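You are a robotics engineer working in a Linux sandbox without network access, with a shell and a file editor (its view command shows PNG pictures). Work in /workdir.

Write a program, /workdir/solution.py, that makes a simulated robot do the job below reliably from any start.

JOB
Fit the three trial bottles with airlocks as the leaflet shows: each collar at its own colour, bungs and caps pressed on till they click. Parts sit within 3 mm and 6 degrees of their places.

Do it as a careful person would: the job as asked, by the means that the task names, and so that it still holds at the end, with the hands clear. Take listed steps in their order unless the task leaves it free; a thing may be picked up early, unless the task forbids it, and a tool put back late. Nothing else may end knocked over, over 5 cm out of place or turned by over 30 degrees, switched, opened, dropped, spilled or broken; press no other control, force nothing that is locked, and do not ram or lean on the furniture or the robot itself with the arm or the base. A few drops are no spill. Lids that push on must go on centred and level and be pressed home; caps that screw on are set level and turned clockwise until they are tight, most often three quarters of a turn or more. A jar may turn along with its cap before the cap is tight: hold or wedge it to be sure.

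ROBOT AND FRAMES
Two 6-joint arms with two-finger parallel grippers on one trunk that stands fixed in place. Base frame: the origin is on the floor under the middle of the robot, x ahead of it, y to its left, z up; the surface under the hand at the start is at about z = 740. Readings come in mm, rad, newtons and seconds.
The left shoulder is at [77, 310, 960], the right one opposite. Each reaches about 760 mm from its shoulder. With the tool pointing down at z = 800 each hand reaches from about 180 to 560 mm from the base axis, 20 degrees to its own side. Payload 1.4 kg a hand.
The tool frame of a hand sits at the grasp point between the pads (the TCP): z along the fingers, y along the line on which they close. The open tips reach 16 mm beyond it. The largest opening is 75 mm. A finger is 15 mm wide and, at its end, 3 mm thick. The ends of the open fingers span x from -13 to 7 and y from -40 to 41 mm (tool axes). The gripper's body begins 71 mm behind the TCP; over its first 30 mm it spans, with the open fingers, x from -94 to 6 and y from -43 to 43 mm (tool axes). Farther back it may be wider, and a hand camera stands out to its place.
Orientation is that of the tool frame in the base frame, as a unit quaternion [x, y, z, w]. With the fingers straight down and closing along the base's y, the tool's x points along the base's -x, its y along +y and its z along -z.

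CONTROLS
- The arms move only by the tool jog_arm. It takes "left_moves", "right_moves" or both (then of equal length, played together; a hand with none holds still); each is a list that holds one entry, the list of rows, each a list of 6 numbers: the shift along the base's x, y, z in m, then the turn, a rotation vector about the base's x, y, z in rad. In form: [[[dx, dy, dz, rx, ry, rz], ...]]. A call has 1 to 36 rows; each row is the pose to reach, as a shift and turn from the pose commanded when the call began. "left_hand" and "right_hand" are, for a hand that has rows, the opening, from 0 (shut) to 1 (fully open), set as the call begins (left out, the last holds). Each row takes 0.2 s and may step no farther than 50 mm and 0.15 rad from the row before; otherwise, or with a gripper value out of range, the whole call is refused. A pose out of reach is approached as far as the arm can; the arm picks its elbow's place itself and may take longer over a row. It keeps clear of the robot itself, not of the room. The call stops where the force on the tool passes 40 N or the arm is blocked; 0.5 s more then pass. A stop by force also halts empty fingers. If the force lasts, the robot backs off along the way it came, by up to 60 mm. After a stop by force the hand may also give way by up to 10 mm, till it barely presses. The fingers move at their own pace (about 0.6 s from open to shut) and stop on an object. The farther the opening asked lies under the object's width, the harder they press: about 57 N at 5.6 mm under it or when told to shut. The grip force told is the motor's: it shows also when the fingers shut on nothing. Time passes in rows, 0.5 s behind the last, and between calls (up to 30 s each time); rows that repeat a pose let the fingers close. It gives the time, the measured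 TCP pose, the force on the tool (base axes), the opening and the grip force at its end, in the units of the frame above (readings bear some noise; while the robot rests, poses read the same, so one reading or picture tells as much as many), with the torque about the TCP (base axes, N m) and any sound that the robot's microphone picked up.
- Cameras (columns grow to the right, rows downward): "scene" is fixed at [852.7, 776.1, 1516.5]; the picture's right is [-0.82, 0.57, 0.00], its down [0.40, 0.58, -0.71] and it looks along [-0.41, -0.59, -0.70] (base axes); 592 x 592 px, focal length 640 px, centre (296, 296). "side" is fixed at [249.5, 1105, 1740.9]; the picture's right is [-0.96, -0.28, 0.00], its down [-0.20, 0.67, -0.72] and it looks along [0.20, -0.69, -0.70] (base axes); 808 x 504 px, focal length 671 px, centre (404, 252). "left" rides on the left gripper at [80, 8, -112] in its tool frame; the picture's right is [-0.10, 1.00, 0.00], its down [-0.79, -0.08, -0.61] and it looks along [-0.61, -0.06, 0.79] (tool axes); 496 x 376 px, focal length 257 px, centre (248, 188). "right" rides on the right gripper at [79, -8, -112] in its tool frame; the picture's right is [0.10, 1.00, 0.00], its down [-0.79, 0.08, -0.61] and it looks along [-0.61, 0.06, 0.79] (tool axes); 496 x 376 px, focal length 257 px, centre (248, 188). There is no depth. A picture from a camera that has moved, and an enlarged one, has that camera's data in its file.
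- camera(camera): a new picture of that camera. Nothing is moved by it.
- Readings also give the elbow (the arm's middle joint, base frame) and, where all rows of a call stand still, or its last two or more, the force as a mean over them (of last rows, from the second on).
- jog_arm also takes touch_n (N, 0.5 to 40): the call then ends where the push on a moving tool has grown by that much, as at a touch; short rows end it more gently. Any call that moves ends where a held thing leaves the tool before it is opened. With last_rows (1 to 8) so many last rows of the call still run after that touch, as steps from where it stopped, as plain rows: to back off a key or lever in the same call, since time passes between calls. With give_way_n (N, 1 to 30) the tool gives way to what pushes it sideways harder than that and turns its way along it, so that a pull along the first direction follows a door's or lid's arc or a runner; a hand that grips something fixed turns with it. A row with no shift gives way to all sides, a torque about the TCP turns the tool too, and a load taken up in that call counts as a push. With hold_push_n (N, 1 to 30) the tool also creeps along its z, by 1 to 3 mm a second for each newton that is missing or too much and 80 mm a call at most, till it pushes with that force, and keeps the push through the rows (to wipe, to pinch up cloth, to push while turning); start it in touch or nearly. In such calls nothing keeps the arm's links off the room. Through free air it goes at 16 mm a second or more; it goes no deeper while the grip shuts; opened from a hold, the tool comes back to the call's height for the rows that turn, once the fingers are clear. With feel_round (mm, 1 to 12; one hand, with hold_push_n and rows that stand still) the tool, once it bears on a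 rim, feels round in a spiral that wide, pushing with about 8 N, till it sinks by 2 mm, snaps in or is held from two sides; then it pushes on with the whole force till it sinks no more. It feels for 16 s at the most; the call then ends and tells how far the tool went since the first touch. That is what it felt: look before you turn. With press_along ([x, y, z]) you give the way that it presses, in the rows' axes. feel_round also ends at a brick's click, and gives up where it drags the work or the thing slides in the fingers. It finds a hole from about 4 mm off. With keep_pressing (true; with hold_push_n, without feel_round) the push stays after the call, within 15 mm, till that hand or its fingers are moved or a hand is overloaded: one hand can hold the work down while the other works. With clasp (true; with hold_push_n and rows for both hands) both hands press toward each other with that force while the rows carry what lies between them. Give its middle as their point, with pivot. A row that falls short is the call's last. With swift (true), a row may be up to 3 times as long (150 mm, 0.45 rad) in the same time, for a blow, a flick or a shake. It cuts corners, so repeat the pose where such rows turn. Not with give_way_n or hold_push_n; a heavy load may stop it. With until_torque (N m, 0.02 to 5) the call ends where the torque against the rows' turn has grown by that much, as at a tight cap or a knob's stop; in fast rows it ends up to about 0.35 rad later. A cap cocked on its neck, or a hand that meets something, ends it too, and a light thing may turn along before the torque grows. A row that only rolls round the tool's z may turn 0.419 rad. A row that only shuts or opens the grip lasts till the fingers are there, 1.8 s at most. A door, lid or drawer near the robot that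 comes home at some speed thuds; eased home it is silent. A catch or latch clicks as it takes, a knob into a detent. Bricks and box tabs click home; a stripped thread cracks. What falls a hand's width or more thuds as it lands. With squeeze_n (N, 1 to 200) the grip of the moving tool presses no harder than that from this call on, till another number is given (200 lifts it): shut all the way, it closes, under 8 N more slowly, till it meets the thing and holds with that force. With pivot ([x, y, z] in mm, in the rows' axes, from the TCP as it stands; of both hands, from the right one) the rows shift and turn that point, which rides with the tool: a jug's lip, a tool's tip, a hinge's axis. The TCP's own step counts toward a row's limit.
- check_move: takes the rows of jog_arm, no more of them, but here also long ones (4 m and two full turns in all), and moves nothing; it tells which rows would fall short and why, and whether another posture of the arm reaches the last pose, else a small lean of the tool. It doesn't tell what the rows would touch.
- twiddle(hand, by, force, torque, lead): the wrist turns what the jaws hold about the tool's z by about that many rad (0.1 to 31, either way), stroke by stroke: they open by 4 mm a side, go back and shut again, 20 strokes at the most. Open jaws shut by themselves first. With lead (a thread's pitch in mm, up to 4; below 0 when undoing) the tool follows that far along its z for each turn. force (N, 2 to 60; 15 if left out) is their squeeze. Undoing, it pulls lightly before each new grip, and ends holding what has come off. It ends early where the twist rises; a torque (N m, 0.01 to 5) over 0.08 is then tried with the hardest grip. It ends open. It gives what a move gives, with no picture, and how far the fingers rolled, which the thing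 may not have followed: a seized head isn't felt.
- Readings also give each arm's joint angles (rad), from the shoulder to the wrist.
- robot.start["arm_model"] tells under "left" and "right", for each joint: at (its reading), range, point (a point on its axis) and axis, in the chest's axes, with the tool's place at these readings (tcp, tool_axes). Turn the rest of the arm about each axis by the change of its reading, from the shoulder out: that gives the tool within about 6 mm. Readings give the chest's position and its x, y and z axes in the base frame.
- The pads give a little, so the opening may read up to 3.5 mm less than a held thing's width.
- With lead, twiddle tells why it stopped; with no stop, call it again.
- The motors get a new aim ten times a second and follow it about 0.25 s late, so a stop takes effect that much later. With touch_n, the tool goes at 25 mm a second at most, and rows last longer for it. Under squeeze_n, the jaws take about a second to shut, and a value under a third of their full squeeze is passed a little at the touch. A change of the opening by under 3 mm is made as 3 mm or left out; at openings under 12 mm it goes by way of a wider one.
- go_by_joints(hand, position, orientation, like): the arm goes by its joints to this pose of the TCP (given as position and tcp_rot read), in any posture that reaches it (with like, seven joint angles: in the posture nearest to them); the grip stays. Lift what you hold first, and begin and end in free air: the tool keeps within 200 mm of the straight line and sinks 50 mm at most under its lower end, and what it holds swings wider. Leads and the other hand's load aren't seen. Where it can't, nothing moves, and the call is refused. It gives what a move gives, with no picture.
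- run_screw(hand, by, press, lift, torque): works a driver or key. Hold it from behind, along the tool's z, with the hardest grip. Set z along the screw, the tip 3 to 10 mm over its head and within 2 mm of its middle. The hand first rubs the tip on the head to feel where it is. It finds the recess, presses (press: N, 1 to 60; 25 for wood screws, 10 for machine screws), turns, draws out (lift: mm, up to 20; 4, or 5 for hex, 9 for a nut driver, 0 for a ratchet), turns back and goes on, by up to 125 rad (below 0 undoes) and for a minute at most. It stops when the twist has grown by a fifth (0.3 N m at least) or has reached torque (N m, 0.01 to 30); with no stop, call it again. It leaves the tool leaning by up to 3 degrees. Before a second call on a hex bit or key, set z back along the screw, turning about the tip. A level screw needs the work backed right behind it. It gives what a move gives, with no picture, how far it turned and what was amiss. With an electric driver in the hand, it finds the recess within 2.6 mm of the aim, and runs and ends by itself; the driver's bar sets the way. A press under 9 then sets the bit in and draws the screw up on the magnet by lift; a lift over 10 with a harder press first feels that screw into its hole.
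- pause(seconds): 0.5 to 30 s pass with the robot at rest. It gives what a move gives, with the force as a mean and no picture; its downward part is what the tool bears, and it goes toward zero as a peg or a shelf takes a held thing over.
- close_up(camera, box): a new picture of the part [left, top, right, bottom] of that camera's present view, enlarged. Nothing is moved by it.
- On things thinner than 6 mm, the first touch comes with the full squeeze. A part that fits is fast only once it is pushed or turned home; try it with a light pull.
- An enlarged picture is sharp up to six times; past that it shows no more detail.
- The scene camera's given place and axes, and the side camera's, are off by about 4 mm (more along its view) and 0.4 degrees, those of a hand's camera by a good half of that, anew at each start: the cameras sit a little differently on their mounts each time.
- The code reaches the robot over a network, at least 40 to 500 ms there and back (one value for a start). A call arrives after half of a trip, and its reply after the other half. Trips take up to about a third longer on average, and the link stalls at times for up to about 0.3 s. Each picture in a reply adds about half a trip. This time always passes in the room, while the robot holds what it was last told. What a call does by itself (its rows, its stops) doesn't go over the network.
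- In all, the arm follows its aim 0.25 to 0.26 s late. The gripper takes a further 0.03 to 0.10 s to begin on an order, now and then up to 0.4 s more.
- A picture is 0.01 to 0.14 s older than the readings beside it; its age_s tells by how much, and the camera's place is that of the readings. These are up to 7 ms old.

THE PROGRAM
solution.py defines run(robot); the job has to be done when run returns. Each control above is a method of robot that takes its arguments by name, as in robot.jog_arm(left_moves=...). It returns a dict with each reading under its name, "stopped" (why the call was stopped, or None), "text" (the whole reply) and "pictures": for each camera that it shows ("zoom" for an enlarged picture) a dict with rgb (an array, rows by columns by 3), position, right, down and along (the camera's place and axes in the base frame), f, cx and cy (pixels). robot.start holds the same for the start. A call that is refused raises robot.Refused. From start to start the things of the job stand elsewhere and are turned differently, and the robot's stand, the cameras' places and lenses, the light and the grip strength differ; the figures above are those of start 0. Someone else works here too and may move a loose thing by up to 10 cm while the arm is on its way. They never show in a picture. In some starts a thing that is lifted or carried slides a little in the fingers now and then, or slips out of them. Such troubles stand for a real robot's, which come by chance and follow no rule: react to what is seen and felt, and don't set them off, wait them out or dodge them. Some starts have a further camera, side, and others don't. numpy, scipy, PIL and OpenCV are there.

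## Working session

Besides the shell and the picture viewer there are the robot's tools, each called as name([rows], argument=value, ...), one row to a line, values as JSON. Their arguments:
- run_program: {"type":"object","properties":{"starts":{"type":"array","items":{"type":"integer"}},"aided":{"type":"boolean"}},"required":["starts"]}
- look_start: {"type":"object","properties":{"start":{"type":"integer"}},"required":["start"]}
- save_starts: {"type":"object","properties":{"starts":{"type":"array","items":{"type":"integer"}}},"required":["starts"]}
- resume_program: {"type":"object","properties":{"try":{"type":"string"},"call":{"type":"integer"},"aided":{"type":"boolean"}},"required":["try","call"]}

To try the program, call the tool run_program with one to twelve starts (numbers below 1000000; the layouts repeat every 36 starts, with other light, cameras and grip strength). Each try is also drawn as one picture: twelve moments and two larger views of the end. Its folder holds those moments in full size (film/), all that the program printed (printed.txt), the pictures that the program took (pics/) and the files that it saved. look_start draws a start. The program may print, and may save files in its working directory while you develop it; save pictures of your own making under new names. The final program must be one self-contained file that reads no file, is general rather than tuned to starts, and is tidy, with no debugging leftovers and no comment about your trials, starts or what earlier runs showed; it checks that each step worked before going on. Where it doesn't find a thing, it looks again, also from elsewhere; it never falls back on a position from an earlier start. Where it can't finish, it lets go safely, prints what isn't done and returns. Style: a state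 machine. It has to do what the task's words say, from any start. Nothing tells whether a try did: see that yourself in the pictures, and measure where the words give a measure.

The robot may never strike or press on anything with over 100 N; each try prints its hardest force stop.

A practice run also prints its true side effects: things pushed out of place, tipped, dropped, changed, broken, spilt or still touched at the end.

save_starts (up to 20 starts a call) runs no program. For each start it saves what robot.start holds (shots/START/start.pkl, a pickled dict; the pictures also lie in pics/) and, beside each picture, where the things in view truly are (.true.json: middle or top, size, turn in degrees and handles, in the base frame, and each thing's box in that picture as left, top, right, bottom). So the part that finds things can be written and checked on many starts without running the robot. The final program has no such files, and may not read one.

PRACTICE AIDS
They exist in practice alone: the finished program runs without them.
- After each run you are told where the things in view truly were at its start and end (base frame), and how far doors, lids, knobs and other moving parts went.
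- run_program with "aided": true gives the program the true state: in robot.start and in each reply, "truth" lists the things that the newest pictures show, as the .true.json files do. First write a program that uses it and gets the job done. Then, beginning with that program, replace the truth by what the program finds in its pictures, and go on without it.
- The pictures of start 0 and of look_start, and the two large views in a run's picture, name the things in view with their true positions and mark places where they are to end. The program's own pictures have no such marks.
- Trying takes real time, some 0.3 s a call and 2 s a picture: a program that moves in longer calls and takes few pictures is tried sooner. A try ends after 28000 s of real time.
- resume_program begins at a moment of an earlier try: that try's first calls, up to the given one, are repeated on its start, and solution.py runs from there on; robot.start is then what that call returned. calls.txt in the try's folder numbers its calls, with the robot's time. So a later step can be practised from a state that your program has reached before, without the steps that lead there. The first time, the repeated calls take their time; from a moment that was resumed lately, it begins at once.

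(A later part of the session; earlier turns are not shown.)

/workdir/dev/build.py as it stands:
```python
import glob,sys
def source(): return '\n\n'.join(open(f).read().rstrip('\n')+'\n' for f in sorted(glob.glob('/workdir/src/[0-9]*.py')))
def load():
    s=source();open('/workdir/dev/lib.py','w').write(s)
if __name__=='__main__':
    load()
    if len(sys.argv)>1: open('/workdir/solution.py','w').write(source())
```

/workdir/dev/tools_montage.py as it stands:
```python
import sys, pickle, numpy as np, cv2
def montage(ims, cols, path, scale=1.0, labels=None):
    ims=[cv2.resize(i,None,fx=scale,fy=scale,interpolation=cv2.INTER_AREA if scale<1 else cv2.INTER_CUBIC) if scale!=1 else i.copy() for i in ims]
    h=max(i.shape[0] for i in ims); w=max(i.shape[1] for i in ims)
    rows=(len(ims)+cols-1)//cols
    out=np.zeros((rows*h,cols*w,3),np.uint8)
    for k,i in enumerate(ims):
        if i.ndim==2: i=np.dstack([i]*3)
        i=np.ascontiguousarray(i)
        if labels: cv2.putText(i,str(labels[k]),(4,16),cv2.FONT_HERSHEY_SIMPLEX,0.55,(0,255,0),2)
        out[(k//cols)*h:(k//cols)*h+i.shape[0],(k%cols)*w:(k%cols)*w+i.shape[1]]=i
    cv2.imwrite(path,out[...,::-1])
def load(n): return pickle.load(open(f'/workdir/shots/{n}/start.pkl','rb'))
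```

```bash
cd /workdir; cat src/50_finding.py src/55_bench.py
```

```text
# ---------------------------------------------------------------------------------------------
# Finding things
# ---------------------------------------------------------------------------------------------

# Each colour's bounds in hue (degrees), saturation and value.
COLOURS = {
    "red label": ((-20, 13), (0.2, 1), (95, 256)), "yellow label": ((42, 65), (0.4, 1), (90, 256)),
    "green label": ((85, 175), (0.16, 1), (70, 256)), "brown": ((0, 34), (0.28, 0.8), (25, 170)),
    "wood": ((26, 50), (0.2, 0.6), (135, 256)), "orange": ((17, 36), (0.62, 1), (150, 256)),
    "red": ((-18, 12), (0.42, 1), (110, 256)), "yellow": ((40, 62), (0.6, 1), (110, 256)),
    "green": ((95, 165), (0.3, 1), (70, 256)), "blue": ((200, 245), (0.25, 1), (70, 256)),
    "amber": ((-25, 22), (0.55, 1), (0, 115))}
PLAN_CELL, PLAN_CORNER, PLAN_SIZE = 3.0, np.array([0.0, -600.0]), (360, 540)
PLAN_CELLS = PLAN_CORNER + PLAN_CELL * np.stack(np.indices(PLAN_SIZE), -1)


def standing_out(view, image, table, steps):
    """By how much an image exceeds both its surroundings and its level on the bare table."""
    level = np.median(image[table]) if table.any() else np.median(image)
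    width = 2 * int(np.clip(42 * view.scale(view.on_level(view.size / 2, TABLE_TOP)), 20, 120)) + 1
    around = cv2.medianBlur(np.clip((image - level) * steps, 0, 255).astype(np.uint8), width)
    return image - level - around / steps


def coloured(view, colour):
    """The mask of the pixels that have a named colour."""
    hue, saturation, value = view.hsv
    if colour in COLOURS:
        hues, saturations, values = COLOURS[colour]
        return (((hue - hues[0]) % 360 < hues[1] - hues[0]) & (saturation >= saturations[0])
                & (saturation <= saturations[1]) & (value >= values[0]) & (value < values[1]))
    red, green, blue = cv2.split(np.log(view.smooth + 4))
    table = (value > 90) & (saturation < 0.17)
    if colour == "white":
        return (standing_out(view, blue, table, 250) > 0.1) & (saturation < 0.22)
    tint = cv2.GaussianBlur(1.5 * green - red - 0.5 * blue, (0, 0), 1.2)
    return (standing_out(view, tint, table, 1000) > 0.03) & (value > 70) & (saturation < 0.45)


def plan_of(views, colour, level):
    """For each cell of a plan at some level, the share of the views that show a colour there."""
    cells, total = np.dstack([PLAN_CELLS, np.full(PLAN_SIZE, level)]), 0
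    for view in views:
        marks = np.dstack([coloured(view, colour), view.hsv[2] > 45]).astype(np.float32)
        total = total + sample(marks, view.project(cells))
    return total[..., 0] / np.maximum(total[..., 1], np.maximum(total[..., 0], 1))


def plan_guess(views, patches, headings, allowed=True):
    """The pose on the table at which patches of (colour, xs, ys, height, weight) match best."""
    half = int(max(np.hypot(np.abs(xs).max(), np.abs(ys).max()) for _, xs, ys, _, _ in patches) / PLAN_CELL) + 1
    patterns = {}
    for colour, xs, ys, height, weight in patches:
        pattern = patterns.setdefault((colour, height), np.zeros((2 * half + 1,) * 2, np.float32))
        patch = pattern[tuple(slice(*np.int32(np.round(np.array(ends) / PLAN_CELL + half + 0.5)))
                              for ends in (xs, ys))]
        patch += weight / patch.size
    plans = {(colour, height): plan_of(views, colour, TABLE_TOP + height) for colour, height in patterns}
    guesses = []
    for heading in headings:
        turning = cv2.getRotationMatrix2D((half, half), heading / DEG, 1)
        scores = allowed * sum(cv2.filter2D(plans[key], -1, cv2.warpAffine(pattern, turning, pattern.shape),
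                                            borderType=cv2.BORDER_CONSTANT) for key, pattern in patterns.items())
        guesses.append((scores.max(), *PLAN_CELLS.reshape(-1, 2)[scores.argmax()], heading))
    _, x, y, heading = max(guesses)
    return leaning([x, y, TABLE_TOP], heading)


def find_stand(view, guess=None, lean=0.0, carried=()):
    """The stand's Fit in a view whose camera may lean by `lean`, or None. `carried` is in its frame."""
    if guess is None:
        patches = [("brown", (-126, 126), (-22, 42), 30, 1)] + [
            (f"{colour} label", (x - 28, x + 28), (y - 8, y + 8), 30, 1) for colour, (x, y, _) in LABELS.items()]
        guess = Thing("stand", STAND, plan_guess([view], patches, np.arange(0, 360, 4) * DEG) @ shift(15 * UP))
    leans = np.linspace(-lean, lean, 1 + 2 * int(np.ceil(lean / (3.5 * DEG))))
    guesses = [guess.at(nudge(guess.pose, np.r_[farther * (guess.place - view.eye), x, y, heading]))
               for farther in (leans if lean else (-0.015, 0, 0.015)) for x in leans for y in leans
               for heading in np.array([-1.7, 0, 1.7]) * DEG]
    others = [thing.at(guess.pose @ thing.pose) for thing in carried]
    seen = best_fit(guesses, [view], 9, leeway(10, 3 * DEG), (3, 2.5, 2, 1.5, 1.5, 1, 1), others)
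    return seen if seen.match > 0.5 and seen.seen > 600 else None


def on_table(stand, view):
    """The stand set level on the table, where a view shows its top."""
    top = view.on_level(view.project(apply(stand.pose, 15 * UP)), TABLE_TOP + 30)
    return stand.at(leaning(top - 15 * UP, np.arctan2(stand.pose[1, 0], stand.pose[0, 0])))


def find_furniture(views, stand):
    """The two boards, the rack, the leaflet and the other kit's things."""
    def settled(kind, shape, pose):
        coarse = [view.around(pose[:3, 3], shape.bound + 20, 0.6) for view in views
                  if view.shows(apply(pose, shape.corners)).any()]
        shifts = np.pad(square(7) * 2.0, ((0, 0), (0, 1)))
        guess = max((best_shift(Thing(kind, shape, pose @ turn(UP, heading)), shifts, coarse)
                     for heading in np.arange(-3, 4, 1.5) * DEG), key=lambda thing: thing.score)
        return fit(guess, leeway((4, 4, 0.5), (1e-4, 1e-4, DEG)), views, (4, 3, 2, 1.5, 1), [stand]).thing

    def near(x, y):
        return norm(PLAN_CELLS - stand.place[:2] - [x, y]) < 190

    headings, found = np.arange(-21, 22, 3) * DEG, []
    for shape, side in ((LEFT_BOARD, 1), (RIGHT_BOARD, -1)):
        x, y, _ = shape.corners.max(0)
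        patches = [("wood", (-x, x), (-y, y), 10, 2), ("wood", (-x - 24, x + 24), (-y - 24, y + 24), 10, -1.3)]
        found.append(settled("board", shape, plan_guess(views, patches, headings, near(0, 280 * side)) @ shift(5 * UP)))
    found.append(Thing("rack", RACK, found[1].pose @ RACK_ON_BOARD))
    patches = []
    for colour, up, ys in (("brown", 46, (-199, -75)), ("brown", 36, (-35, 35)), ("brown", 220, (90, 180)),
                           ("blue", 48, (-106, -88)), ("blue", 48, (-146, -128)), ("blue", 48, (-186, -168))):
        x, _, z = apply(LEAFLET_FACE, up * EX)
        patches.append((colour, (x - 6, x + 6), ys, z, 1))
    found.append(settled("leaflet", LEAFLET, plan_guess(views, patches, headings, near(230, 20))))
    patches = [("orange", (-27, 27), (-27, 27), 12, 2), ("red", (255, 295), (-20, 20), 6, 1),
               ("green label", (-110, 270), (50, 110), 0, 1)]
    ring = settled("kit", OTHER_KIT[1][0], plan_guess(views, patches, [0], near(-40, 500)) @ shift(7 * UP))
    return found + [Thing("kit", shape, shift(ring.place * [1, 1, 0] + TABLE_TOP * UP + place))
                    for shape, place in OTHER_KIT]


def solid(things):
    """Those things whose shapes are known well enough to tell what they hide."""
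    return [thing for thing in things if thing.kind != "kit"]


def resting(kind, place, heading, tilt):
    """A part with its lowest point on the level of a place."""
    thing = Thing(kind, PARTS[kind].shape, leaning(place, heading, tilt))
    radius, height = thing.shape.start.T
    return thing.at(shift(max(radius * np.sin(tilt) - height * np.cos(tilt)) * UP) @ thing.pose)


def flipped(thing):
    """A part turned end for end, with its widest section staying in place."""
    radii, heights = thing.shape.start.T
    wide = heights[radii > 0.9 * radii.max()]
    return thing.at(thing.pose @ shift((wide.min() + wide.max()) * UP) @ turn(EX, np.pi))


def close_views(views, thing, radius, scale, count=5):
    """The sharpest views that show a thing, cut down to its surroundings."""
    showing = [view for view in views if view.shows(apply(thing.pose, thing.shape.fill[::5])).mean() > 0.4]
    showing.sort(key=lambda view: -view.scale(thing.place))
    return [view.around(thing.place, thing.shape.bound + radius, scale) for view in showing[:count]]


def recognise(kind, view, marks, pixel, views, others):
    """The part of this kind that best fits the marked blob round a pixel of one view."""
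    part, guesses = PARTS[kind], []
    bound, middle = part.shape.bound, view.on_level(pixel, TABLE_TOP + 5 + part.shape.height / 2)
    scale = 24 / bound
    coarse = view.around(middle, 1.8 * bound, scale, marks)
    for tilt in np.array(part.tilts) * DEG:
        for heading in np.linspace(0, 2 * np.pi, int(20 * np.sin(tilt) + 1.5), endpoint=False):
            guess = resting(kind, (TABLE_TOP + 5) * UP, heading, tilt)
            guess.pose[:3, 3] = view.on_level(pixel, guess.place[2])
            guesses.append(coarse.slide(guess, 0.55 * bound + 3, others))
    guesses.sort(key=lambda guess: -guess.score)
    guesses = guesses[:7] + [guess for guess in guesses[7:] if guess.axis[2] > 0.999]
    coarse = close_views(views, guesses[0], 45, scale)
    towards = (view.eye - middle) / (view.eye - middle)[2]
    guesses = sorted((best_shift(guess, np.arange(-12, 36, 1.2 / scale)[:, None] * towards, coarse, others)
                      for guess in guesses), key=lambda guess: -guess.score)
    thing = laid_down(guesses[:3], views, others)
    thing.score -= np.interp(hovering(thing, others), (-20, -10, 0, 12), (0.3, 0.1, 0, 0.12))
    return thing


def laid_down(guesses, views, others):
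    """The part that fits best from these guesses, resting on what is beneath it, and scored."""
    seen = refine(guesses, views, others)
    near = close_views(views, seen.thing, 25, 70 / seen.thing.shape.bound)
    if near:
        seen = fit(grounded(seen.thing, others), leeway((6, 6, 0.3), 2 * DEG), near, (2, 1.5, 1), others)
    return Thing(seen.thing.kind, seen.thing.shape, seen.thing.pose, merit(seen) - buried(seen.thing, others))


def buried(thing, others):
    """The share of a part, leaving out its foot, that would lie inside other solids."""
    fill = thing.shape.fill
    points = apply(thing.pose, fill[fill[:, 2] > -0.15 * thing.shape.height])
    return sum((other.distance(points) < -3).mean() for other in others
               if other.kind in ("rack", "leaflet", "stand", "bottle"))


def refine(guesses, views, others):
    """The best Fit of a part from these guesses, also trying it the other way up."""
    shape, prior = guesses[0].shape, leeway(5, 12 * DEG)
    near = close_views(views, guesses[0], 25, 70 / shape.bound)
    if not near:
        return Fit(guesses[0], 0, 0, None)
    reaches = np.array([3, 2.2, 1.6, 1.2, 0.8]) * max(shape.bound / 30, 0.8)
    best = max((fit(guess, prior, near, reaches, others) for guess in guesses), key=merit)
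    margin = 0.06 + 1.5 * foot_sign(best.thing, near, others)
    if margin < 0 or (best.thing.axis[2] < 0.8 and shape is not COLLAR):
        other = fit(flipped(best.thing), prior, near, reaches, others)
        return other if merit(other) > merit(best) + margin else best
    return best


def foot_sign(thing, views, others):
    """For parts whose outline is much the same either way up, the evidence that the foot is at the right end."""
    test = {"bung": plug_sign, "body": stem_sign, "bell": mouth_sign}.get(thing.kind)
    if test is None:
        return 0.0
    part = Thing(thing.kind, PARTS[thing.kind].shape, thing.pose)
    return sum(test(part, view.around(part.place, part.shape.bound + 25, 2.5), others) for view in views)


def plug_sign(bung, view, others):
    """The evidence that a bung's plug is at its foot: its edges show there, and not at the head."""
    shown = []
    for end in (bung, flipped(bung)):
        end = view.slide(end, 1 + view.doubt, others)
        points, pixels, normals, weights = view.outline(end, 1.0, others)
        found = sample(view.directions, pixels + square(int(view.scale(end.place)))[:, None]) * doubled(normals)
        shown.append(((found.sum(2) - 0.33) @ (weights * ((points - end.place) @ end.axis < 0))).max())
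    return (shown[0] - shown[1]) / 100


def stem_sign(body, view, others):
    """The evidence that a body's stem is at its foot, from a side view that shows both ends."""
    down = shift((STEM.height - BODY.height) / 2 * UP)
    stems = [Thing("stem", STEM, end.pose @ down) for end in (body, flipped(body))]
    if any(view.shows(stem.corners, others).mean() < 0.6 for stem in stems):
        return 0.0
    foot, head = (view.slide(stem, 1 + view.doubt, others).score for stem in stems)
    return (foot - head) * norm(np.cross(unit(view.eye - body.place), body.axis)) ** 4


def mouth_sign(bell, view, others):
    """The evidence that a bell's mouth is at its foot: that end shows a ring with a darker inside."""
    seen = max((view.slide(end, 1 + 2 * view.doubt, others) for end in (bell, flipped(bell))),
               key=lambda end: end.score)
    end = np.sign((view.eye - seen.place) @ bell.axis)
    middle = seen.place + end * BELL.height / 2 * bell.axis
    outward, along = (vectors @ bell.pose[:3, :3].T for vectors in circle_points(np.zeros(3), 1, 0.2))
    shown, facing = view.shows(middle + 8 * outward, others), unit(view.eye - middle) @ bell.axis
    if end * facing < 0.2 or seen.score < 0.4 or shown.sum() < 8:
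        return 0.0
    inside, ring, rim = (view.project(middle + radius * outward[shown]) for radius in (5.5, 7.5, 9))
    normals = unit(view.project(middle + 7.5 * outward[shown] + 0.1 * along[shown]) - ring)[:, ::-1] * [-1, 1]
    darker = np.log((sample(view.hsv[2], rim) + 8) / (sample(view.hsv[2], inside) + 8)) / 0.25
    hollow = darker.clip(-1, 1) + (sample(view.directions, ring) * doubled(normals)).sum(1)
    return 0.45 * facing * (0.75 - max(np.average(hollow, weights=norm(rim - inside) ** 2), 0))


def look_closely(thing, views, others, level):
    """The Fit of a part that lies about where it is thought to, from a near first view.

    Fits are the less likely, the farther from this level their middle is.
    """
    bound, towards = thing.shape.bound, unit(views[0].eye - thing.place)
    coarse = views[0].around(thing.place, bound + 20, 30 / bound)
    tipping = 26 * DEG * unit(np.cross(UP, thing.axis)) * (thing.axis[2] < 0.99)
    guesses = [max((coarse.slide(thing.at(nudge(thing.pose, np.r_[nearer * towards, turns])), 13, others)
                    for nearer in (-7, 0, 7)), key=lambda guess: guess.score)
               for turns in np.vstack([np.zeros(3), 9 * DEG * np.eye(3), -9 * DEG * np.eye(3), tipping, -tipping])]
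    guesses = [coarse.slide(thing, 13, others)] + sorted(guesses, key=lambda guess: -guess.score)[:3]
    fits = [fit(refine([guess], views, others).thing, leeway(3, 5 * DEG), views, (1, 0.7, 0.5), others)
            for guess in guesses]
    return max(fits, key=lambda seen: merit(seen) - 0.0004 * min((seen.thing.place[2] - level) ** 2, 300)
               - 0.1 * angle_between(seen.thing.axis, thing.axis).clip(0, 0.5))


def grounded(thing, others):
    """A part stood straight if it nearly is, and let down on what lies just beneath it."""
    if thing.axis[2] > np.cos(3 * DEG):
        thing = thing.at(shift(thing.place))
    gap = hovering(thing, others)
    return thing.at(shift(-gap * UP) @ thing.pose) if abs(gap) < 15 else thing


def hovering(thing, others):
    """How far a part would have to sink to rest on the table, a board, the stand, or on or in the rack."""
    points, gaps = apply(thing.pose, thing.shape.surface(5)), []
    for border in (-7, -2, 4):
        levels = np.full(len(points), TABLE_TOP)
        for support in (other for other in others if other.kind in ("board", "rack", "stand")):
            local, top = apply(inverse(support.pose), points), support.corners[:, 2].max()
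            above = (abs(local[:, :2]) < support.shape.corners.max(0)[:2] + border).all(1)
            if (thing.kind, support.kind) == ("body", "rack") and thing.axis[2] > 0.95:
                above &= norm(local[:, None, :2] - RACK_SEATS[:, :2]).min(1) > 13
            levels = np.where(above & (thing.place[2] > top - 5), np.maximum(levels, top), levels)
        gaps.append((points[:, 2] - levels).min())
    return min(gaps, key=abs)


def merit(seen):
    """A fit's match, less where few edges were in sight."""
    return seen.match * seen.seen / (seen.seen + seen.thing.shape.bound)


def erase(marks, view, thing, border=4):
    """Unmark the pixels that a thing covers."""
    if ((thing.corners - view.eye) @ view.pose[:3, 2]).min() > 20:
        hull = cv2.convexHull(np.int32(view.project(thing.corners)))
        cv2.fillConvexPoly(marks, hull, 0)
        cv2.polylines(marks, [hull], True, 0, int(2 * border * view.scale(thing.place)) + 1)


def likeliest_blob(views, marks, part, bounds):
    """The marked blob that is most like a whole part: its view's number, middle and pixels."""
    best, likeness = None, 0.1
    for k, view in enumerate(views):
        _, labels, stats, middles = cv2.connectedComponentsWithStats(marks[k])
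        for i in np.flatnonzero(stats[1:, 4] > 25) + 1:
            place, (left, top, width, height, area) = view.on_level(middles[i], TABLE_TOP + 20), stats[i]
            share = area / view.scale(place) ** 2 / part.area
            whole = min(left, top, *(view.size - [left + width, top + height])) > 0
            rank = min(share, 1, 9 / share ** 2) * min(view.scale(place), 1.5) * (1 if whole else 0.5)
            if rank > likeness and (place[:2] > bounds[0]).all() and (place[:2] < bounds[1]).all():
                best, likeness = (k, middles[i], labels == i), rank
    return best


def find_parts(wanted, views, known, bounds, hints=()):
    """Parts of the wanted kinds (a list, with repeats) that the known things don't account for.

    The hints are tried first, then the coloured blobs. Doubtful finds make up what is missing.
    """
    wanted, found, doubtful = list(wanted), [], []

    def take(thing, doubt=False):
        """Count a find in if it is wanted, is clear enough, and isn't one of those found before."""
        new = (thing.kind in wanted and thing.score > PARTS[thing.kind].sure / (1 + doubt)
               and all(norm(other.place - thing.place) > 9 and other.distance(thing.place) > 8 * doubt
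                       for other in found))
        if new:
            found.append(thing)
            wanted.remove(thing.kind)
        return new

    for hint in hints:
        if hint.kind in wanted:
            take(laid_down([hint], views, solid(known + found)))
    for colour in dict.fromkeys(part.colour for kind, part in PARTS.items() if kind in wanted):
        marks = [cv2.morphologyEx(coloured(view, colour).astype(np.uint8), cv2.MORPH_OPEN, np.ones((2, 2)))
                 for view in views]
        for (view, mask), thing in itertools.product(zip(views, marks), known + found):
            if thing.kind not in ("board", "rack") and (colour != "amber" or thing.kind in ("stand", "bottle")):
                erase(mask, view, thing)
        for _ in range(4 * sum(PARTS[kind].colour == colour for kind in wanted) + 3):
            kinds = [kind for kind in dict.fromkeys(wanted) if PARTS[kind].colour == colour]
            blob = likeliest_blob(views, marks, PARTS[kinds[0]], bounds) if kinds else None
            if blob is None:
                break
            k, pixel, pixels = blob
            thing = max((recognise(kind, views[k], marks[k], pixel, views, solid(known + found)) for kind in kinds),
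                        key=lambda thing: thing.score)
            if take(thing):
                for view, mask in zip(views, marks):
                    erase(mask, view, thing)
            else:
                doubtful.append(thing)
            if thing not in found or marks[k][pixels].mean() > 0.7:
                marks[k][pixels] = 0
    for thing in sorted(doubtful, key=lambda thing: -thing.score):
        take(thing, doubt=True)
    return found
# ---------------------------------------------------------------------------------------------
# The bench: where things are, and what is done
# ---------------------------------------------------------------------------------------------

class Bench:
    """What is known of the things on the table."""

    def __init__(self):
        self.trunk, self.furniture, self.stand = TRUNK, UNSURVEYED, None
        self.loose, self.fitted, self.unsure = [], {}, []

    def things(self):
        if self.furniture is UNSURVEYED:
            return UNSURVEYED
        return self.furniture + [self.stand] + list(self.fitted.values()) + self.loose

    def obstacles(self):
        return self.trunk + [TABLE] + self.things()

    def seat(self, kind, colour):
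        """The pose in which a part belongs on the bottle of this colour."""
        if kind == "stand":
            return self.stand.pose @ shift(WELLS[colour])
        return self.seat(PARTS[kind].base, colour) @ shift(PARTS[kind].rise * UP)

    def base(self, kind, colour):
        return self.stand if kind == "bottle" else self.fitted[PARTS[kind].base, colour]

    def seat_on(self, pose, job):
        """The seat for a job, given the pose in which its base is seen."""
        return pose @ inverse(self.base(*job).pose) @ self.seat(*job)

    def mark_fitted(self, kind, colour):
        self.fitted[kind, colour] = Thing(kind, PARTS[kind].shape, self.seat(kind, colour))

    def take_in(self, found):
        """Note parts that were found: as fitted if they just sit in a seat that is due, else as loose."""
        for thing in found:
            jobs = [job for job in self.due() if job[0] == thing.kind and not PARTS[thing.kind].clicks
                    and norm(thing.place - self.seat(*job)[:3, 3]) < 6 and thing.axis[2] > np.cos(8 * DEG)]
            if jobs:
                self.mark_fitted(*jobs[0])
            else:
                self.loose.append(thing)

    def follow_stand(self, views):
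        """Move the stand, with all that is on it, if these views show it somewhere else."""
        carried = {job: thing.at(inverse(self.stand.pose) @ thing.pose) for job, thing in self.fitted.items()}
        views = [view for view in views if view.shows(self.stand.corners).mean() > 0.6]
        for guess, view in itertools.product((self.stand, None), views):
            seen = find_stand(view, guess, carried=carried.values())
            if seen is not None:
                stand = on_table(seen.thing, view)
                if norm(stand.corners - self.stand.corners).max() > 10:
                    self.stand = stand
                    self.fitted = {job: thing.at(stand.pose @ thing.pose) for job, thing in carried.items()}
                return

    def unfitted(self):
        return [job for step in LEAFLET_STEPS for job in step if job not in self.fitted]

    def due(self):
        """What is left of the first leaflet step that isn't finished."""
        step = next((step for step in LEAFLET_STEPS if not set(step) <= set(self.fitted)), [])
        return [job for job in step if job not in self.fitted]

    def bounds(self):
        """The corners of the area where parts may lie."""
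        front = self.furniture[5].place - [170, 0, 0]
        return np.array([front[0], front[1] - 1000]), np.array([front[0] + 560, front[1] + 90])

    def free_spots(self, without, count=10):
        """Level places with room round them, on the boards and the table between, to both sides of the stand."""
        boards = self.furniture[:2]
        corners = np.vstack([board.corners for board in boards])
        outline = cv2.convexHull(np.float32(corners[:, :2]))
        spots = grid(*(np.arange(corners[:, k].min(), corners[:, k].max(), 15) for k in (0, 1)), [TABLE_TOP])
        spots = spots[[cv2.pointPolygonTest(outline, tuple(spot[:2]), True) > 25 for spot in spots]]
        inside = np.max([(board.shape.corners.max(0) - abs(apply(inverse(board.pose), spots)))[:, :2].min(1)
                         for board in boards], axis=0)
        spots[:, 2] += 10 * (inside > 0)
        others = [thing for thing in self.things() if thing.kind != "board" and thing is not without]
        room = np.minimum(abs(inside) + 8, clearance((spots + 10 * UP)[:, None], 0, others, 70.0))
        chosen, least, left = [], without.shape.radius + 12, spots[:, 1] > self.stand.place[1]
        while len(chosen) < count and room.max() > least:
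            chosen.append(spots[np.argmax(room + 100 * (room > least) * (left == len(chosen) % 2))])
            room[norm(spots - chosen[-1]) < 65] = 0
        return chosen
```

```bash
cd /workdir; cat src/00_head.py src/20_shapes.py; cat dev/t_x.py; cat dev/drive.py; cat dev/use.sh; cat dev/ed.py
```

```text
"""Fit three trial bottles with airlocks, in the order that the leaflet shows.

Things are found by colour, and placed by fitting their shapes to the edges in the pictures. Each
part is carried to its seat, by way of a rest if it needs a new grip, and guided in by sight.
The state machine is the class Job, at the end.

Lengths are in mm and angles in rad. A pose is a 4x4 matrix. The world frame is the robot's
base frame, pinned to the bottle stand: both arms are calibrated against the stand.
"""
import itertools
from dataclasses import dataclass
from functools import cache, cached_property

import cv2
import numpy as np
from numpy.lib.stride_tricks import sliding_window_view
from scipy.linalg import block_diag
from scipy.optimize import least_squares
from scipy.sparse.csgraph import dijkstra
from scipy.spatial import ConvexHull, KDTree
from scipy.spatial.distance import cdist
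from scipy.spatial.transform import Rotation

DEG = np.pi / 180
EX, EY, UP = np.eye(3)
# ---------------------------------------------------------------------------------------------
# The shapes of the parts, the furniture and the robot
# ---------------------------------------------------------------------------------------------

TABLE_TOP = 740.0
WELLS = {"red": np.array([-84.0, 4, 15]), "yellow": np.array([0.0, 4, 15]),
         "green": np.array([84.0, 4, 15])}
LABELS = {colour: well - [0, 37.8, 0] for colour, well in WELLS.items()}


def stand_markings(step):
    return ([circle_points(well, 26.95, step) for well in WELLS.values()]
            + [rectangle_points(label, 28.15, 7.65, step) for label in LABELS.values()])


STAND = box((-128, 128), (-44, 44), (-15, 15), stand_markings)

BOTTLE = Lathe([(0, 0), (24, 0), (25.9, 2.3), (25.9, 71), (24.8, 76), (21.1, 79.1), (14.1, 80.2),
                (14.05, 94.4), (14.8, 95.1), (14.9, 98.9), (14.1, 100), (11.65, 100),
                (11.1, 98.9), (11, 80), (0, 80)])
COLLAR = Lathe([(15.6, 0), (21, 0), (21, 10.1), (20.2, 11), (16.75, 11), (15.55, 9.75)])
PLUG_RADIUS = 10.7
BUNG = Lathe([(4.75, 0), (9.1, 0), (10.65, 2.5), (PLUG_RADIUS, 14), (16.2, 14), (17, 14.8), (17, 24),
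              (16, 25), (6.3, 25), (4.8, 23.4)])
BODY = Lathe([(0, 0), (3.2, 0), (4.5, 1.6), (4.5, 21.2), (15.35, 21.2), (15.6, 22.2), (15.6, 62), (15.1, 63), (14, 63),
              (14, 23.5), (6.1, 23.5), (6.1, 50), (4.7, 51.9), (0, 51.9)], translucent=True, crease=40 * DEG)
STEM = Lathe([(0, 0), (3.2, 0), (4.5, 1.6), (4.5, 18), (0, 18)])
BELL = Lathe([(7.5, 0), (10.35, 0), (10.4, 24.3), (9.5, 25.5), (0, 25.5), (0, 23.5), (7.5, 23.5)])
CAP = Lathe([(16.5, 0), (19, 0), (18.95, 9.85), (18, 11), (0, 11), (0, 9), (16.5, 9)])


@dataclass
class Part:
    """A kind of part: how it looks and lies, where it is gripped, and how it is fitted."""
    shape: Lathe
    colour: str
    area: float          # of its colour in a picture, in square mm
    tilts: tuple         # at which it may be found, in degrees
    sure: float          # the edge match from which on it counts as found
    there: float         # the same for a close look at where it should be
    bands: tuple         # to grip: (radius, from height, to height, heights of the grip, depths)
    base: str            # the part that it is fitted to
    rise: float          # of its middle over that part's
    depth: float         # from first entering to its seat
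    rests: tuple = (0,)  # tilts at which it can be put down
    aim: float = 1.2     # how exactly it has to be held over its seat
    drop: float = 0.0    # the way that it falls into its seat
    near: float = 4.5    # how near to that it has to be to be let go
    clicks: bool = False
    fine: bool = True    # whether fitting it takes the other hand's camera too
    squeeze: float = 10  # in N, for carrying it


FLAT = ((4, 7), (7, 10, 12, 13.5, 15))
PARTS = {
    "bottle": Part(BOTTLE, "amber", 2500, (0, 48, 70, 92), 0.4, 0.32,
                   ((25.9, 3, 71, (20, 38, 50, 62), (0,)), (14.9, 94, 100, (95,), (4, 9))),
                   "stand", 30, 20, rests=(0, 90), fine=False, squeeze=30),
    **{f"{colour} collar": Part(COLLAR, colour, 600, (0, 25), 0.45, 0.45, ((21, 0, 10.5, *FLAT),),
                                "bottle", 35.5, 20, fine=False) for colour in WELLS},
    "bung": Part(BUNG, "white", 300, (0, 62, 90, 180), 0.47, 0.42,
                 ((17, 14.5, 24.5, (19.5,), (3, 7, 10, 13)), (PLUG_RADIUS, 2.5, 14, (4, 7), (7, 10, 13))),
                 "bottle", 50, 12.5, rests=(0, 62, 90), near=6, clicks=True),
    "body": Part(BODY, "clear", 1100, (0, 65, 90, 180), 0.28, 0.24,
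                 ((15.9, 21, 63, (26, 40, 53), (3, 10)), (4.5, 2, 20, (7,), (9, 13))),
                 "bung", 22.3, 21.7, rests=(90,), near=7),
    "bell": Part(BELL, "white", 300, (0, 90, 180), 0.47, 0.42, ((10.4, 0, 24.5, (8, 14, 20, 22.5), (7, 11, 13.5)),),
                 "body", 10.1, 34.2, rests=(0, 90), drop=22, near=4),
    "cap": Part(CAP, "blue", 1000, (0, 25, 180), 0.45, 0.45, ((19, 0, 10.5, *FLAT),),
                "body", 28.9, 8.1, rests=(0, 90), aim=0.8, clicks=True)}
LEAFLET_STEPS = [[(f"{colour} collar" if name == "collar" else name, colour) for colour in WELLS]
                 for name in ("bottle", "collar", "bung", "body", "bell", "cap")]

LEFT_BOARD, RIGHT_BOARD = box((-125, 125), (-120, 120), (-5, 5)), box((-125, 125), (-110, 110), (-5, 5))
RACK = box((-25, 25), (-100, 100), (-13, 13))
RACK_ON_BOARD = shift([75, 0, 18])
RACK_SEATS = np.array([(0, y, 23) for y in (-70, 0, 70)])

LEAFLET_FACE = shift(2 * UP) @ turn(EY, -60 * DEG)


def leaflet_markings(step):
    lines = ([[(x, -203, 0), (x, 203, 0)] for x in (96, 184, 271)]
             + [[(8, y, 0), (271, y, 0)] for y in (-68, 68)])
    panel = rectangle_points(np.array([46, -137, 0]), 21, 62, step)
    return [line_points(*apply(LEAFLET_FACE, line), step) for line in lines] + [
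        (apply(LEAFLET_FACE, panel[0]), panel[1] @ LEAFLET_FACE[:3, :3].T)]


LEAFLET = Block([corner for y in (-210, 210) for corner in (
    *apply(LEAFLET_FACE, [(0, y, 0), (297, y, 0)]), (0, y, 0), (150, y, 0))], leaflet_markings)

# The other kit's things, with their middles as seen from the foot of its orange ring.
OTHER_KIT = [(Lathe([(0, 0), (21, 0), (21, 14), (28, 26), (28, 50), (0, 50)]), (-86, 0, 25)),
             (Lathe([(18, 0), (29, 0), (29, 14), (18, 14)]), (0, 0, 7)),
             (Lathe([(0, 0), (42, 0), (42, 70), (28, 88), (28, 100), (0, 100)], True), (100, -10, 50)),
             (Lathe([(0, 0), (21, 0), (21, 32), (0, 32)]), (190, 5, 16)),
             (Lathe([(0, 0), (30, 0), (30, 6), (9, 6), (9, 20), (0, 20)]), (279, -5, 10)),
             (box((-210, 210), (-200, 200), (0, 1)), (80, 245, 0)), (LEAFLET, (325, 255, 0))]

# A finger's outline in the tool's frame, as (x, z, thickness): its tip, then its root.
FINGER = ([(-7, 16, 2.7), (6.5, 16, 2.7), (-22, -2, 6), (-30, -12, 7.5), (6.5, -12, 7.5)],
          [(-30, -12, 7.5), (6.5, -12, 7.5), (-62, -38, 19), (-95, -55, 26), (6.5, -55, 26)])
FINGER_BLOCKS = {side: [Block([(x, side * y, z) for x, z, thick in piece for y in (0, thick)])
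                        for piece in FINGER] for side in (-1, 1)}
OPEN_FINGERS = Wire([[(x, side * y, z) for x, y, z in chain] for side in (-1, 1) for chain in (
    [(6.4, 40.1, 12.05), (6.4, 44.35, -11.95), (6.4, 59.4, -47.95)],
    [(-9.3, 37.5, 10.05), (-20.5, 37.5, -3.95), (-31.6, 37.5, -21.95)],
    [(6.4, 38.2, 13.65), (6.4, 39.3, 13.65)])])
FINGER_BALLS = np.array([(x, radius, z, radius) for z, radius, xs in (
    (14.5, 1.5, (-6, -0.5, 4.7)), (10, 2, (-10, -3, 4.5)), (4, 2.6, (-14, -5, 4)),
    (-4, 3.4, (-20, -8.5, 3)), (-14, 4.8, (-28, -13, 1.5)), (-26, 7.2, (-38, -19, -0.5)),
    (-40, 10.5, (-52, -28, -4)), (-54, 13, (-84, -58, -32, -6))) for x in xs])
HAND_BALLS = np.array([(x, y, -73, 18) for x in (-82, -57, -32, -7) for y in (-29, 0, 29)]
                      + [(-44, 0, z, 33) for z in (-105, -135, -165)]
                      + [(x, 0, -122, 12) for x in (5, 28, 51)], float)
CAMERA_BALL = np.array([86, 8, -122, 21.0])
WRIST_BALLS = np.array([(-45, 0, 0, 36), (-78, 0, 0, 36), (-40, 0, -45, 36), (0, 0, -74, 46)], float)
FOREARM_BALLS = np.array([(-60 * min(z / 60, 1), 0, z, 45) for z in (0, 50, 100, 150, 200)], float)
UPPER_ARM_BALLS = np.array([(0, 0, z, 50) for z in (0, 66, 132, 198)], float)
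OPEN = 75.0


def region(kind, xs, ys, zs):
    """An upright box given by its bounds in the base frame."""
    middle = np.mean([xs, ys, zs], axis=1)
    return Thing(kind, box(*(np.array([xs, ys, zs]) - middle[:, None])), shift(middle))


TRUNK = [region("trunk", (-80, 176), (-430, 430), (818, 870)),
         region("trunk", (-85, -5), (-40, 40), (870, 1700)),
         region("trunk", (-10, 135), (230, 370), (870, 940)),
         region("trunk", (-10, 135), (-370, -230), (870, 940))]
TABLE = region("table", (100, 1100), (-700, 1400), (700, TABLE_TOP))
UNSURVEYED = [region("unknown", (150, 1100), (-700, 1400), (700, 865)),
              region("unknown", (620, 1100), (-200, 1400), (700, 1150))]
from drive import *
import glob,collections
from tools_montage import montage
ims=[];S=collections.defaultdict(list)
for kind,runs in (('bell',('040','041','042','044','045','046')),('body',('045','046')),('bung',('045','046'))):
  for f in sorted(f for r in runs for f in glob.glob('/workdir/runs/%s*/ov/*_%s.pkl'%(r,kind))):
    th,F,V,O=unpickle(f);t=F[0].thing;c=int(f.split('/')[-1][:4]);st=f.split('_')[-2]
    if kind!='bell': O=list(O)+[x.thing for x in F[1:]]
    s=foot_sign(t,V,O)
    if '046_start45' in f and (kind=='bell' and c>862 or kind=='bung' and c>395 or kind=='body' and c>720):
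        if c<930 and kind!='body': print(kind,c,'%.2f'%s,end='; ')
        continue
    if merit(F[0])<.2: continue
    S[kind,st].append(s)
    if s<-.04:
      for v in V:
        u=v.project(t.place);r=1.5*t.shape.bound*v.scale(t.place);im=cv2.resize(cv2.getRectSubPix(v.rgb,(int(2*r),int(2*r)),(float(u[0]),float(u[1]))),(160,160),interpolation=cv2.INTER_CUBIC)
        cv2.putText(im,f.split('/')[3][9:]+' '+f.split('/')[-1][:7]+' %.2f'%foot_sign(t,[v],O),(2,14),0,.45,(255,0,0));ims.append(im)
print(len(ims))
montage(ims[:24]+[np.zeros((160,160,3),'uint8')],8,'/workdir/tmp/m.jpg',1)
for k,v in S.items(): v=np.array(v);print(k,len(v),'zero',(v==0).sum(),np.percentile(v,[0,2,10,50]).round(2).tolist())
"""Development driver: logs, overlays and checkpoints round the Job."""
import lib,pickle,time,os,sys,json,traceback
from lib import *
np.set_printoptions(precision=1,suppress=True,linewidth=200)
U=np.array([1,1,1,57.3,57.3,57.3])
class Proxy:
    def __init__(s,robot): s.r=robot;s.start=robot.start;s.Refused=robot.Refused;s.n=0;s.last=None
    def __getattr__(s,k):
        if k.startswith('__'): raise AttributeError(k)
        def call(**kw): s.n+=1;s.last=getattr(s.r,k)(**kw);return s.last
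        return call
def remake(picture,pose,doubt,screens,slack=None):
    v=View(picture,pose);v._slack=slack;v.doubt=doubt;v.screens=screens;return v
class Pk(pickle.Pickler):
    def reducer_override(s,o):
        if isinstance(o,View): return remake,(dict(rgb=o.rgb,f=o.focal,cx=o.centre[0],cy=o.centre[1]),o.pose,o.doubt,o.screens,getattr(o,'_slack',None))
        return NotImplemented
    def persistent_id(s,o):
        if isinstance(o,Proxy): return 'robot'
        if isinstance(o,type) and o.__name__=='Refused': return 'refused'
        if o is UNSURVEYED: return 'UNSURVEYED'
        if isinstance(o,(Lathe,Block)): return next((k for k,v in vars(lib).items() if v is o),None)
def unpickle(f,robot=None):
    class Up(pickle.Unpickler):
        def persistent_load(s,k): return robot if k=='robot' else getattr(robot,'Refused',KeyError) if k=='refused' else getattr(lib,k)
    return Up(open(f,'rb')).load()
def slacked(v,u):
    if not isinstance(getattr(v,'_slack',None),tuple): return u
    m,sl=v._slack;o=u-v.project(m);return u+sl[:2]*v.scale(m)+sl[2]*o+sl[3]*o[::-1]*[-1,1]
def overlay(name,things,views,others=()):
    ims=[]
    for v in views:
        im=v.rgb.copy()
        for i,t in enumerate(things):
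            for u in v.outline(t,t.shape.step*1.3,list(others)+[x for x in things if x is not t])[1]:
                u=slacked(v,u);cv2.circle(im,(int(u[0]),int(u[1])),1,[(0,255,0),(255,0,255),(0,255,255)][i%3],-1)
        ims.append(cv2.resize(im,None,fx=376/im.shape[0],fy=376/im.shape[0],interpolation=cv2.INTER_AREA))
    if ims: cv2.imwrite(name,np.hstack(ims)[...,::-1])
_ee=lib.edge_equations
def _ee2(thing,view,middle,slack,reach,others): view._slack=(middle,slack);return _ee(thing,view,middle,slack,reach,others)
lib.edge_equations=_ee2
def run(robot):
    out=open('out.txt','w');R=Proxy(robot);os.makedirs('ov',exist_ok=True);os.makedirs('ck',exist_ok=True)
    def P(*a): print(*a,file=out,flush=True)
    lib.print=lambda *a:(P('##',*a),print(*a))
    cfg=json.load(open('/workdir/tmp/cfg.json')) if os.path.exists('/workdir/tmp/cfg.json') else {}
    if robot.start['clock']>1:
        job,name,R.n=unpickle(cfg['resume'],R);state=getattr(job,name);exec(cfg.get('patch',''))
    else: job=Job(R);state=job.calibrate
    cur=[''];JL=[]
    jog=Arm.jog
    def jog2(a,path,**kw):
        q0,a0=a.joints,a.aim
        try: return jog(a,path,**kw)
        finally:
            JL.append((R.n,cur[0],sys._getframe(1).f_code.co_name,a.name,q0,a0,np.array(path),a.joints))
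            t=a.reply['text'];extra=[l for l in t.split('\n') if not l.startswith(('left_','right_','clock','chest','left joints','right joints','stops so far'))]
            if extra or cur[0] in cfg.get('verbose',[]):
                P('    jog',R.n,a.name[0],a.pose()[:3,3],'lag',twist_between(a.pose(),a.pose(path[-1]))[:3],'F',np.array(a.reply[a.name+'_force']),'w',a.width,a.reply[a.name+'_grip_force'],*extra)
    Arm.jog=jog2
    rg=lib.regard
    def rg2(a,view,others=(),margin=0):
        h=a.held;res=rg(a,view,others,margin)
        if cur[0]=='carry' or norm(twist_between(h.pose,a.held.pose)*U)>3: P('    regard',R.n,h.kind,'d',twist_between(h.pose,a.held.pose)*U)
        if cur[0]=='carry': overlay('ov/%04d_regard.jpg'%R.n,[lib.as_seen(a)],[view])
        return res
    lib.regard=rg2
    def true_near(kind,p):
        T=[t for t in (R.last or {}).get('truth',[]) or [] if t['name'].endswith(kind)]
        if T:
            t=min(T,key=lambda t:norm(t['centre']-p))
            if norm(t['centre']-p)<35: return t
    def log_fit(things,F,views,others):
        nm='%04d_%s_%s'%(R.n,cur[0],F[0].thing.kind.split()[-1]);overlay('ov/%s.jpg'%nm,[f.thing for f in F],views,others)
        T=[true_near(f.thing.kind,f.thing.place) for f in F]
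        Pk(open('ov/%s.pkl'%nm,'wb')).dump((things,F,views,others));pickle.dump(T,open('ov/%s.tru'%nm,'wb'))
        if len(F)==1: more=['d',twist_between(things[0].pose,F[0].thing.pose)*U]
        else:
            seat=job.bench.seat_on(F[1].thing.pose,job.job);rel=F[0].thing.place-seat[:3,3]
            more=['rel',rel,'%.1fdeg'%(angle_between(F[0].thing.axis,F[1].thing.axis)/DEG),'base',F[1].thing.place-job.bench.base(*job.job).place]
            if all(T): more+=['ERR',(F[0].thing.place-F[1].thing.place)-(np.array(T[0]['centre'])-T[1]['centre']),'tilt',T[0].get('tilt')]
        P('    fit',R.n,'v%d'%len(views),*['%s m%.2f/%d'%(f.thing.kind,merit(f),f.seen) for f in F],*more)
    fb=lib.fit_on_base
    def fb2(starts,prior,views):
        F=fb(starts,prior,views);log_fit(starts[0][:2],F,views,starts[0][2:]);return F
    lib.fit_on_base=fb2
    lc=lib.look_closely
    def lc2(thing,views,others,level):
        f=lc(thing,views,others,level);log_fit([thing],[f],views,others);return f
    lib.look_closely=lc2
    st0=Job.step
    def step2(j,state):
        def guarded():
            try: return state()
            except (ValueError,cv2.error): P(traceback.format_exc());print(traceback.format_exc());raise
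        return st0(j,guarded)
    Job.step=step2
    fp=lib.find_parts
    def fp2(w,V,known,b,hints=()):
        if len(V)>15 and not os.path.exists('data.pkl'):
            pickle.dump(([('scene' if v.size[0]==592 else 'hand',v.picture,v.pose,v.screens[4:]) for v in V],job.bench.stand.pose,{a.name:(a.errors,a.sightings,a.mount) for a in job.rig.arms},job.rig.scene.errors),open('data.pkl','wb'))
        r=fp(w,V,known,b,hints);P('    found',len(V),'; '.join('%s %s t%d %.2f'%(t.kind,t.place.round().astype(int),angle_between(t.axis,UP)/DEG,t.score) for t in r));return r
    lib.find_parts=fp2
    t0=time.time()
    while state is not None:
        cur[0]=state.__name__;n0=R.n
        if cur[0] in('choose','align','insert','recover','carry','press','check','survey'): Pk(open('ck/%04d_%s.pkl'%(R.n,cur[0]),'wb')).dump((job,cur[0],R.n))
        P('%s call %d t=%.0f real=%.0f cpu=%.0f'%(cur[0],R.n,max(a.reply['clock'] for a in job.rig.arms),time.time()-t0,time.process_time()))
        state=job.step(state);r=job.route
        if cur[0] in('choose','approach') and r is not None and state is not None and state.__name__!='recover':
            P('    route %s %s t%d %s cost %.1f slant %d tilt %d back %d trim %s ->'%(r.thing.kind,r.thing.place,angle_between(r.thing.axis,UP)/DEG,r.arm.name,r.cost,angle_between(-r.tool[:3,2],r.thing.axis)/DEG,angle_between(-r.tool[:3,2],UP)/DEG,r.back,r.arm.trim),r.job or r.rest[:3,2:].T.ravel())
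        if cfg.get('until') and len(job.bench.fitted)>=cfg['until'] and state is not None and state.__name__=='choose': state=job.finish
    pickle.dump(JL,open('jogs.pkl','wb'))
    P('END fitted',len(job.bench.fitted),'hitches',job.hitches,'real=%.0f cpu=%.0f'%(time.time()-t0,time.process_time()))
def zoom(things,v,others=(),half=42,k=5.,at=None,dots=True):
    at=things[0].place if at is None else at
    s=v.scale(at);c=slacked(v,v.project(at));up=unit(v.project(at+UP)-v.project(at));A=np.array([[-up[1],up[0]],-up])
    g=np.stack(np.meshgrid(*[np.arange(-half,half,1/k)]*2),-1);im=sample(v.rgb,c+s*g@A).copy()
    for i,t in enumerate(things if dots else []):
        for u in v.outline(t,1.5,list(others)+[x for x in things if x is not t])[1]:
            u=slacked(v,u);p=((u-c)/s@A.T+half)*k
            cv2.circle(im,(int(p[0]),int(p[1])),1,[(0,255,0),(255,0,255),(0,255,255)][i%3],-1)
    return im[...,::-1]
#!/bin/bash
# use.sh MODULE SECONDS: point solution.py at a dev module, under a wall-clock alarm
cd /workdir; python3 dev/build.py
cat > solution.py <<X
import sys,signal;sys.path.insert(0,'/workdir/dev')
def _late(*a): raise SystemExit('alarm')
signal.signal(signal.SIGALRM,_late);signal.alarm($2)
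from $1 import run
X
def sub(f,a,b):
    f='/workdir/src/'+f.removesuffix('.py')+'.py' if '/' not in f else f
    s=open(f).read();assert s.count(a)==1,(f,a,s.count(a));open(f,'w').write(s.replace(a,b))
def between(f,a,b,new):
    f='/workdir/src/'+f.removesuffix('.py')+'.py' if '/' not in f else f
    s=open(f).read();i=s.index(a);j=len(s) if b is None else s.index(b,i+1);open(f,'w').write(s[:i]+new+s[j:])
```

View /workdir/tmp/m.jpg

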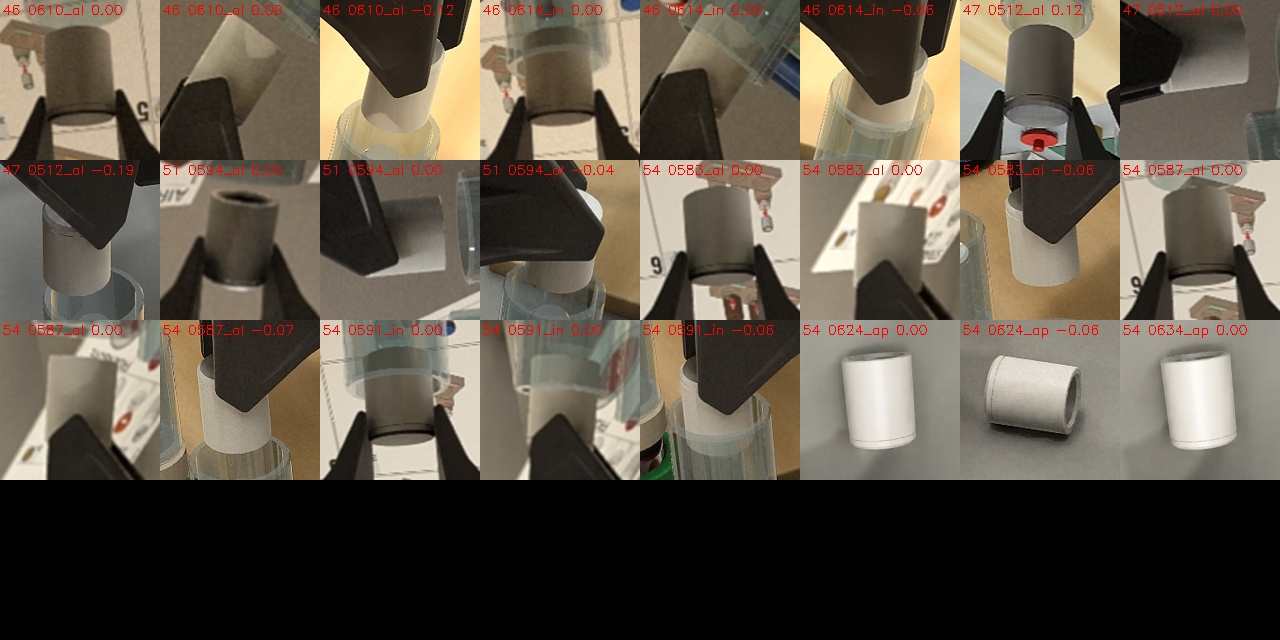

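```bash
cd /workdir/dev; python3 build.py; sed -i 's/montage(ims\[:24\]+/montage(ims[24:48]+/' t_x.py; time python3 t_x.py
```

```text
bell 865 -0.25; bell 882 0.00; bell 895 -0.39; bell 899 -0.38; bell 902 0.00; bell 908 -0.54; bell 911 0.00; bell 918 0.65; bell 923 0.38; bell 927 0.44; bung 400 -0.10; bung 412 0.39; bung 471 0.80; bung 521 0.44; bung 532 -0.51; bung 545 -0.32; bung 553 -0.27; bung 556 -0.25; bung 559 -0.29; bung 562 -0.15; bung 570 -0.74; bung 582 -0.69; bung 593 -0.72; 30
('bell', 'approach') 128 zero 7 [-0.29, -0.1, 0.0, 0.32]
('bell', 'align') 190 zero 44 [-0.12, -0.05, 0.0, 0.12]
('bell', 'insert') 97 zero 24 [-0.06, -0.0, 0.0, 0.11]
('bell', 'check') 77 zero 2 [0.0, 0.04, 0.19, 0.37]
('body', 'approach') 43 zero 8 [-0.0, -0.0, 0.0, 0.17]
('body', 'align') 85 zero 28 [0.0, 0.0, 0.0, 0.3]
('body', 'insert') 72 zero 69 [-0.0, 0.0, 0.0, 0.0]
('body', 'check') 34 zero 34 [0.0, 0.0, 0.0, 0.0]
('bung', 'approach') 40 zero 0 [0.26, 0.38, 0.58, 0.82]
('bung', 'align') 86 zero 0 [0.13, 0.23, 0.37, 0.57]
('bung', 'insert') 39 zero 0 [0.05, 0.07, 0.22, 0.42]
('bung', 'press') 35 zero 0 [0.39, 0.43, 0.55, 0.76]
real	1m8.104s
user	1m4.705s
sys	0m2.899s
```

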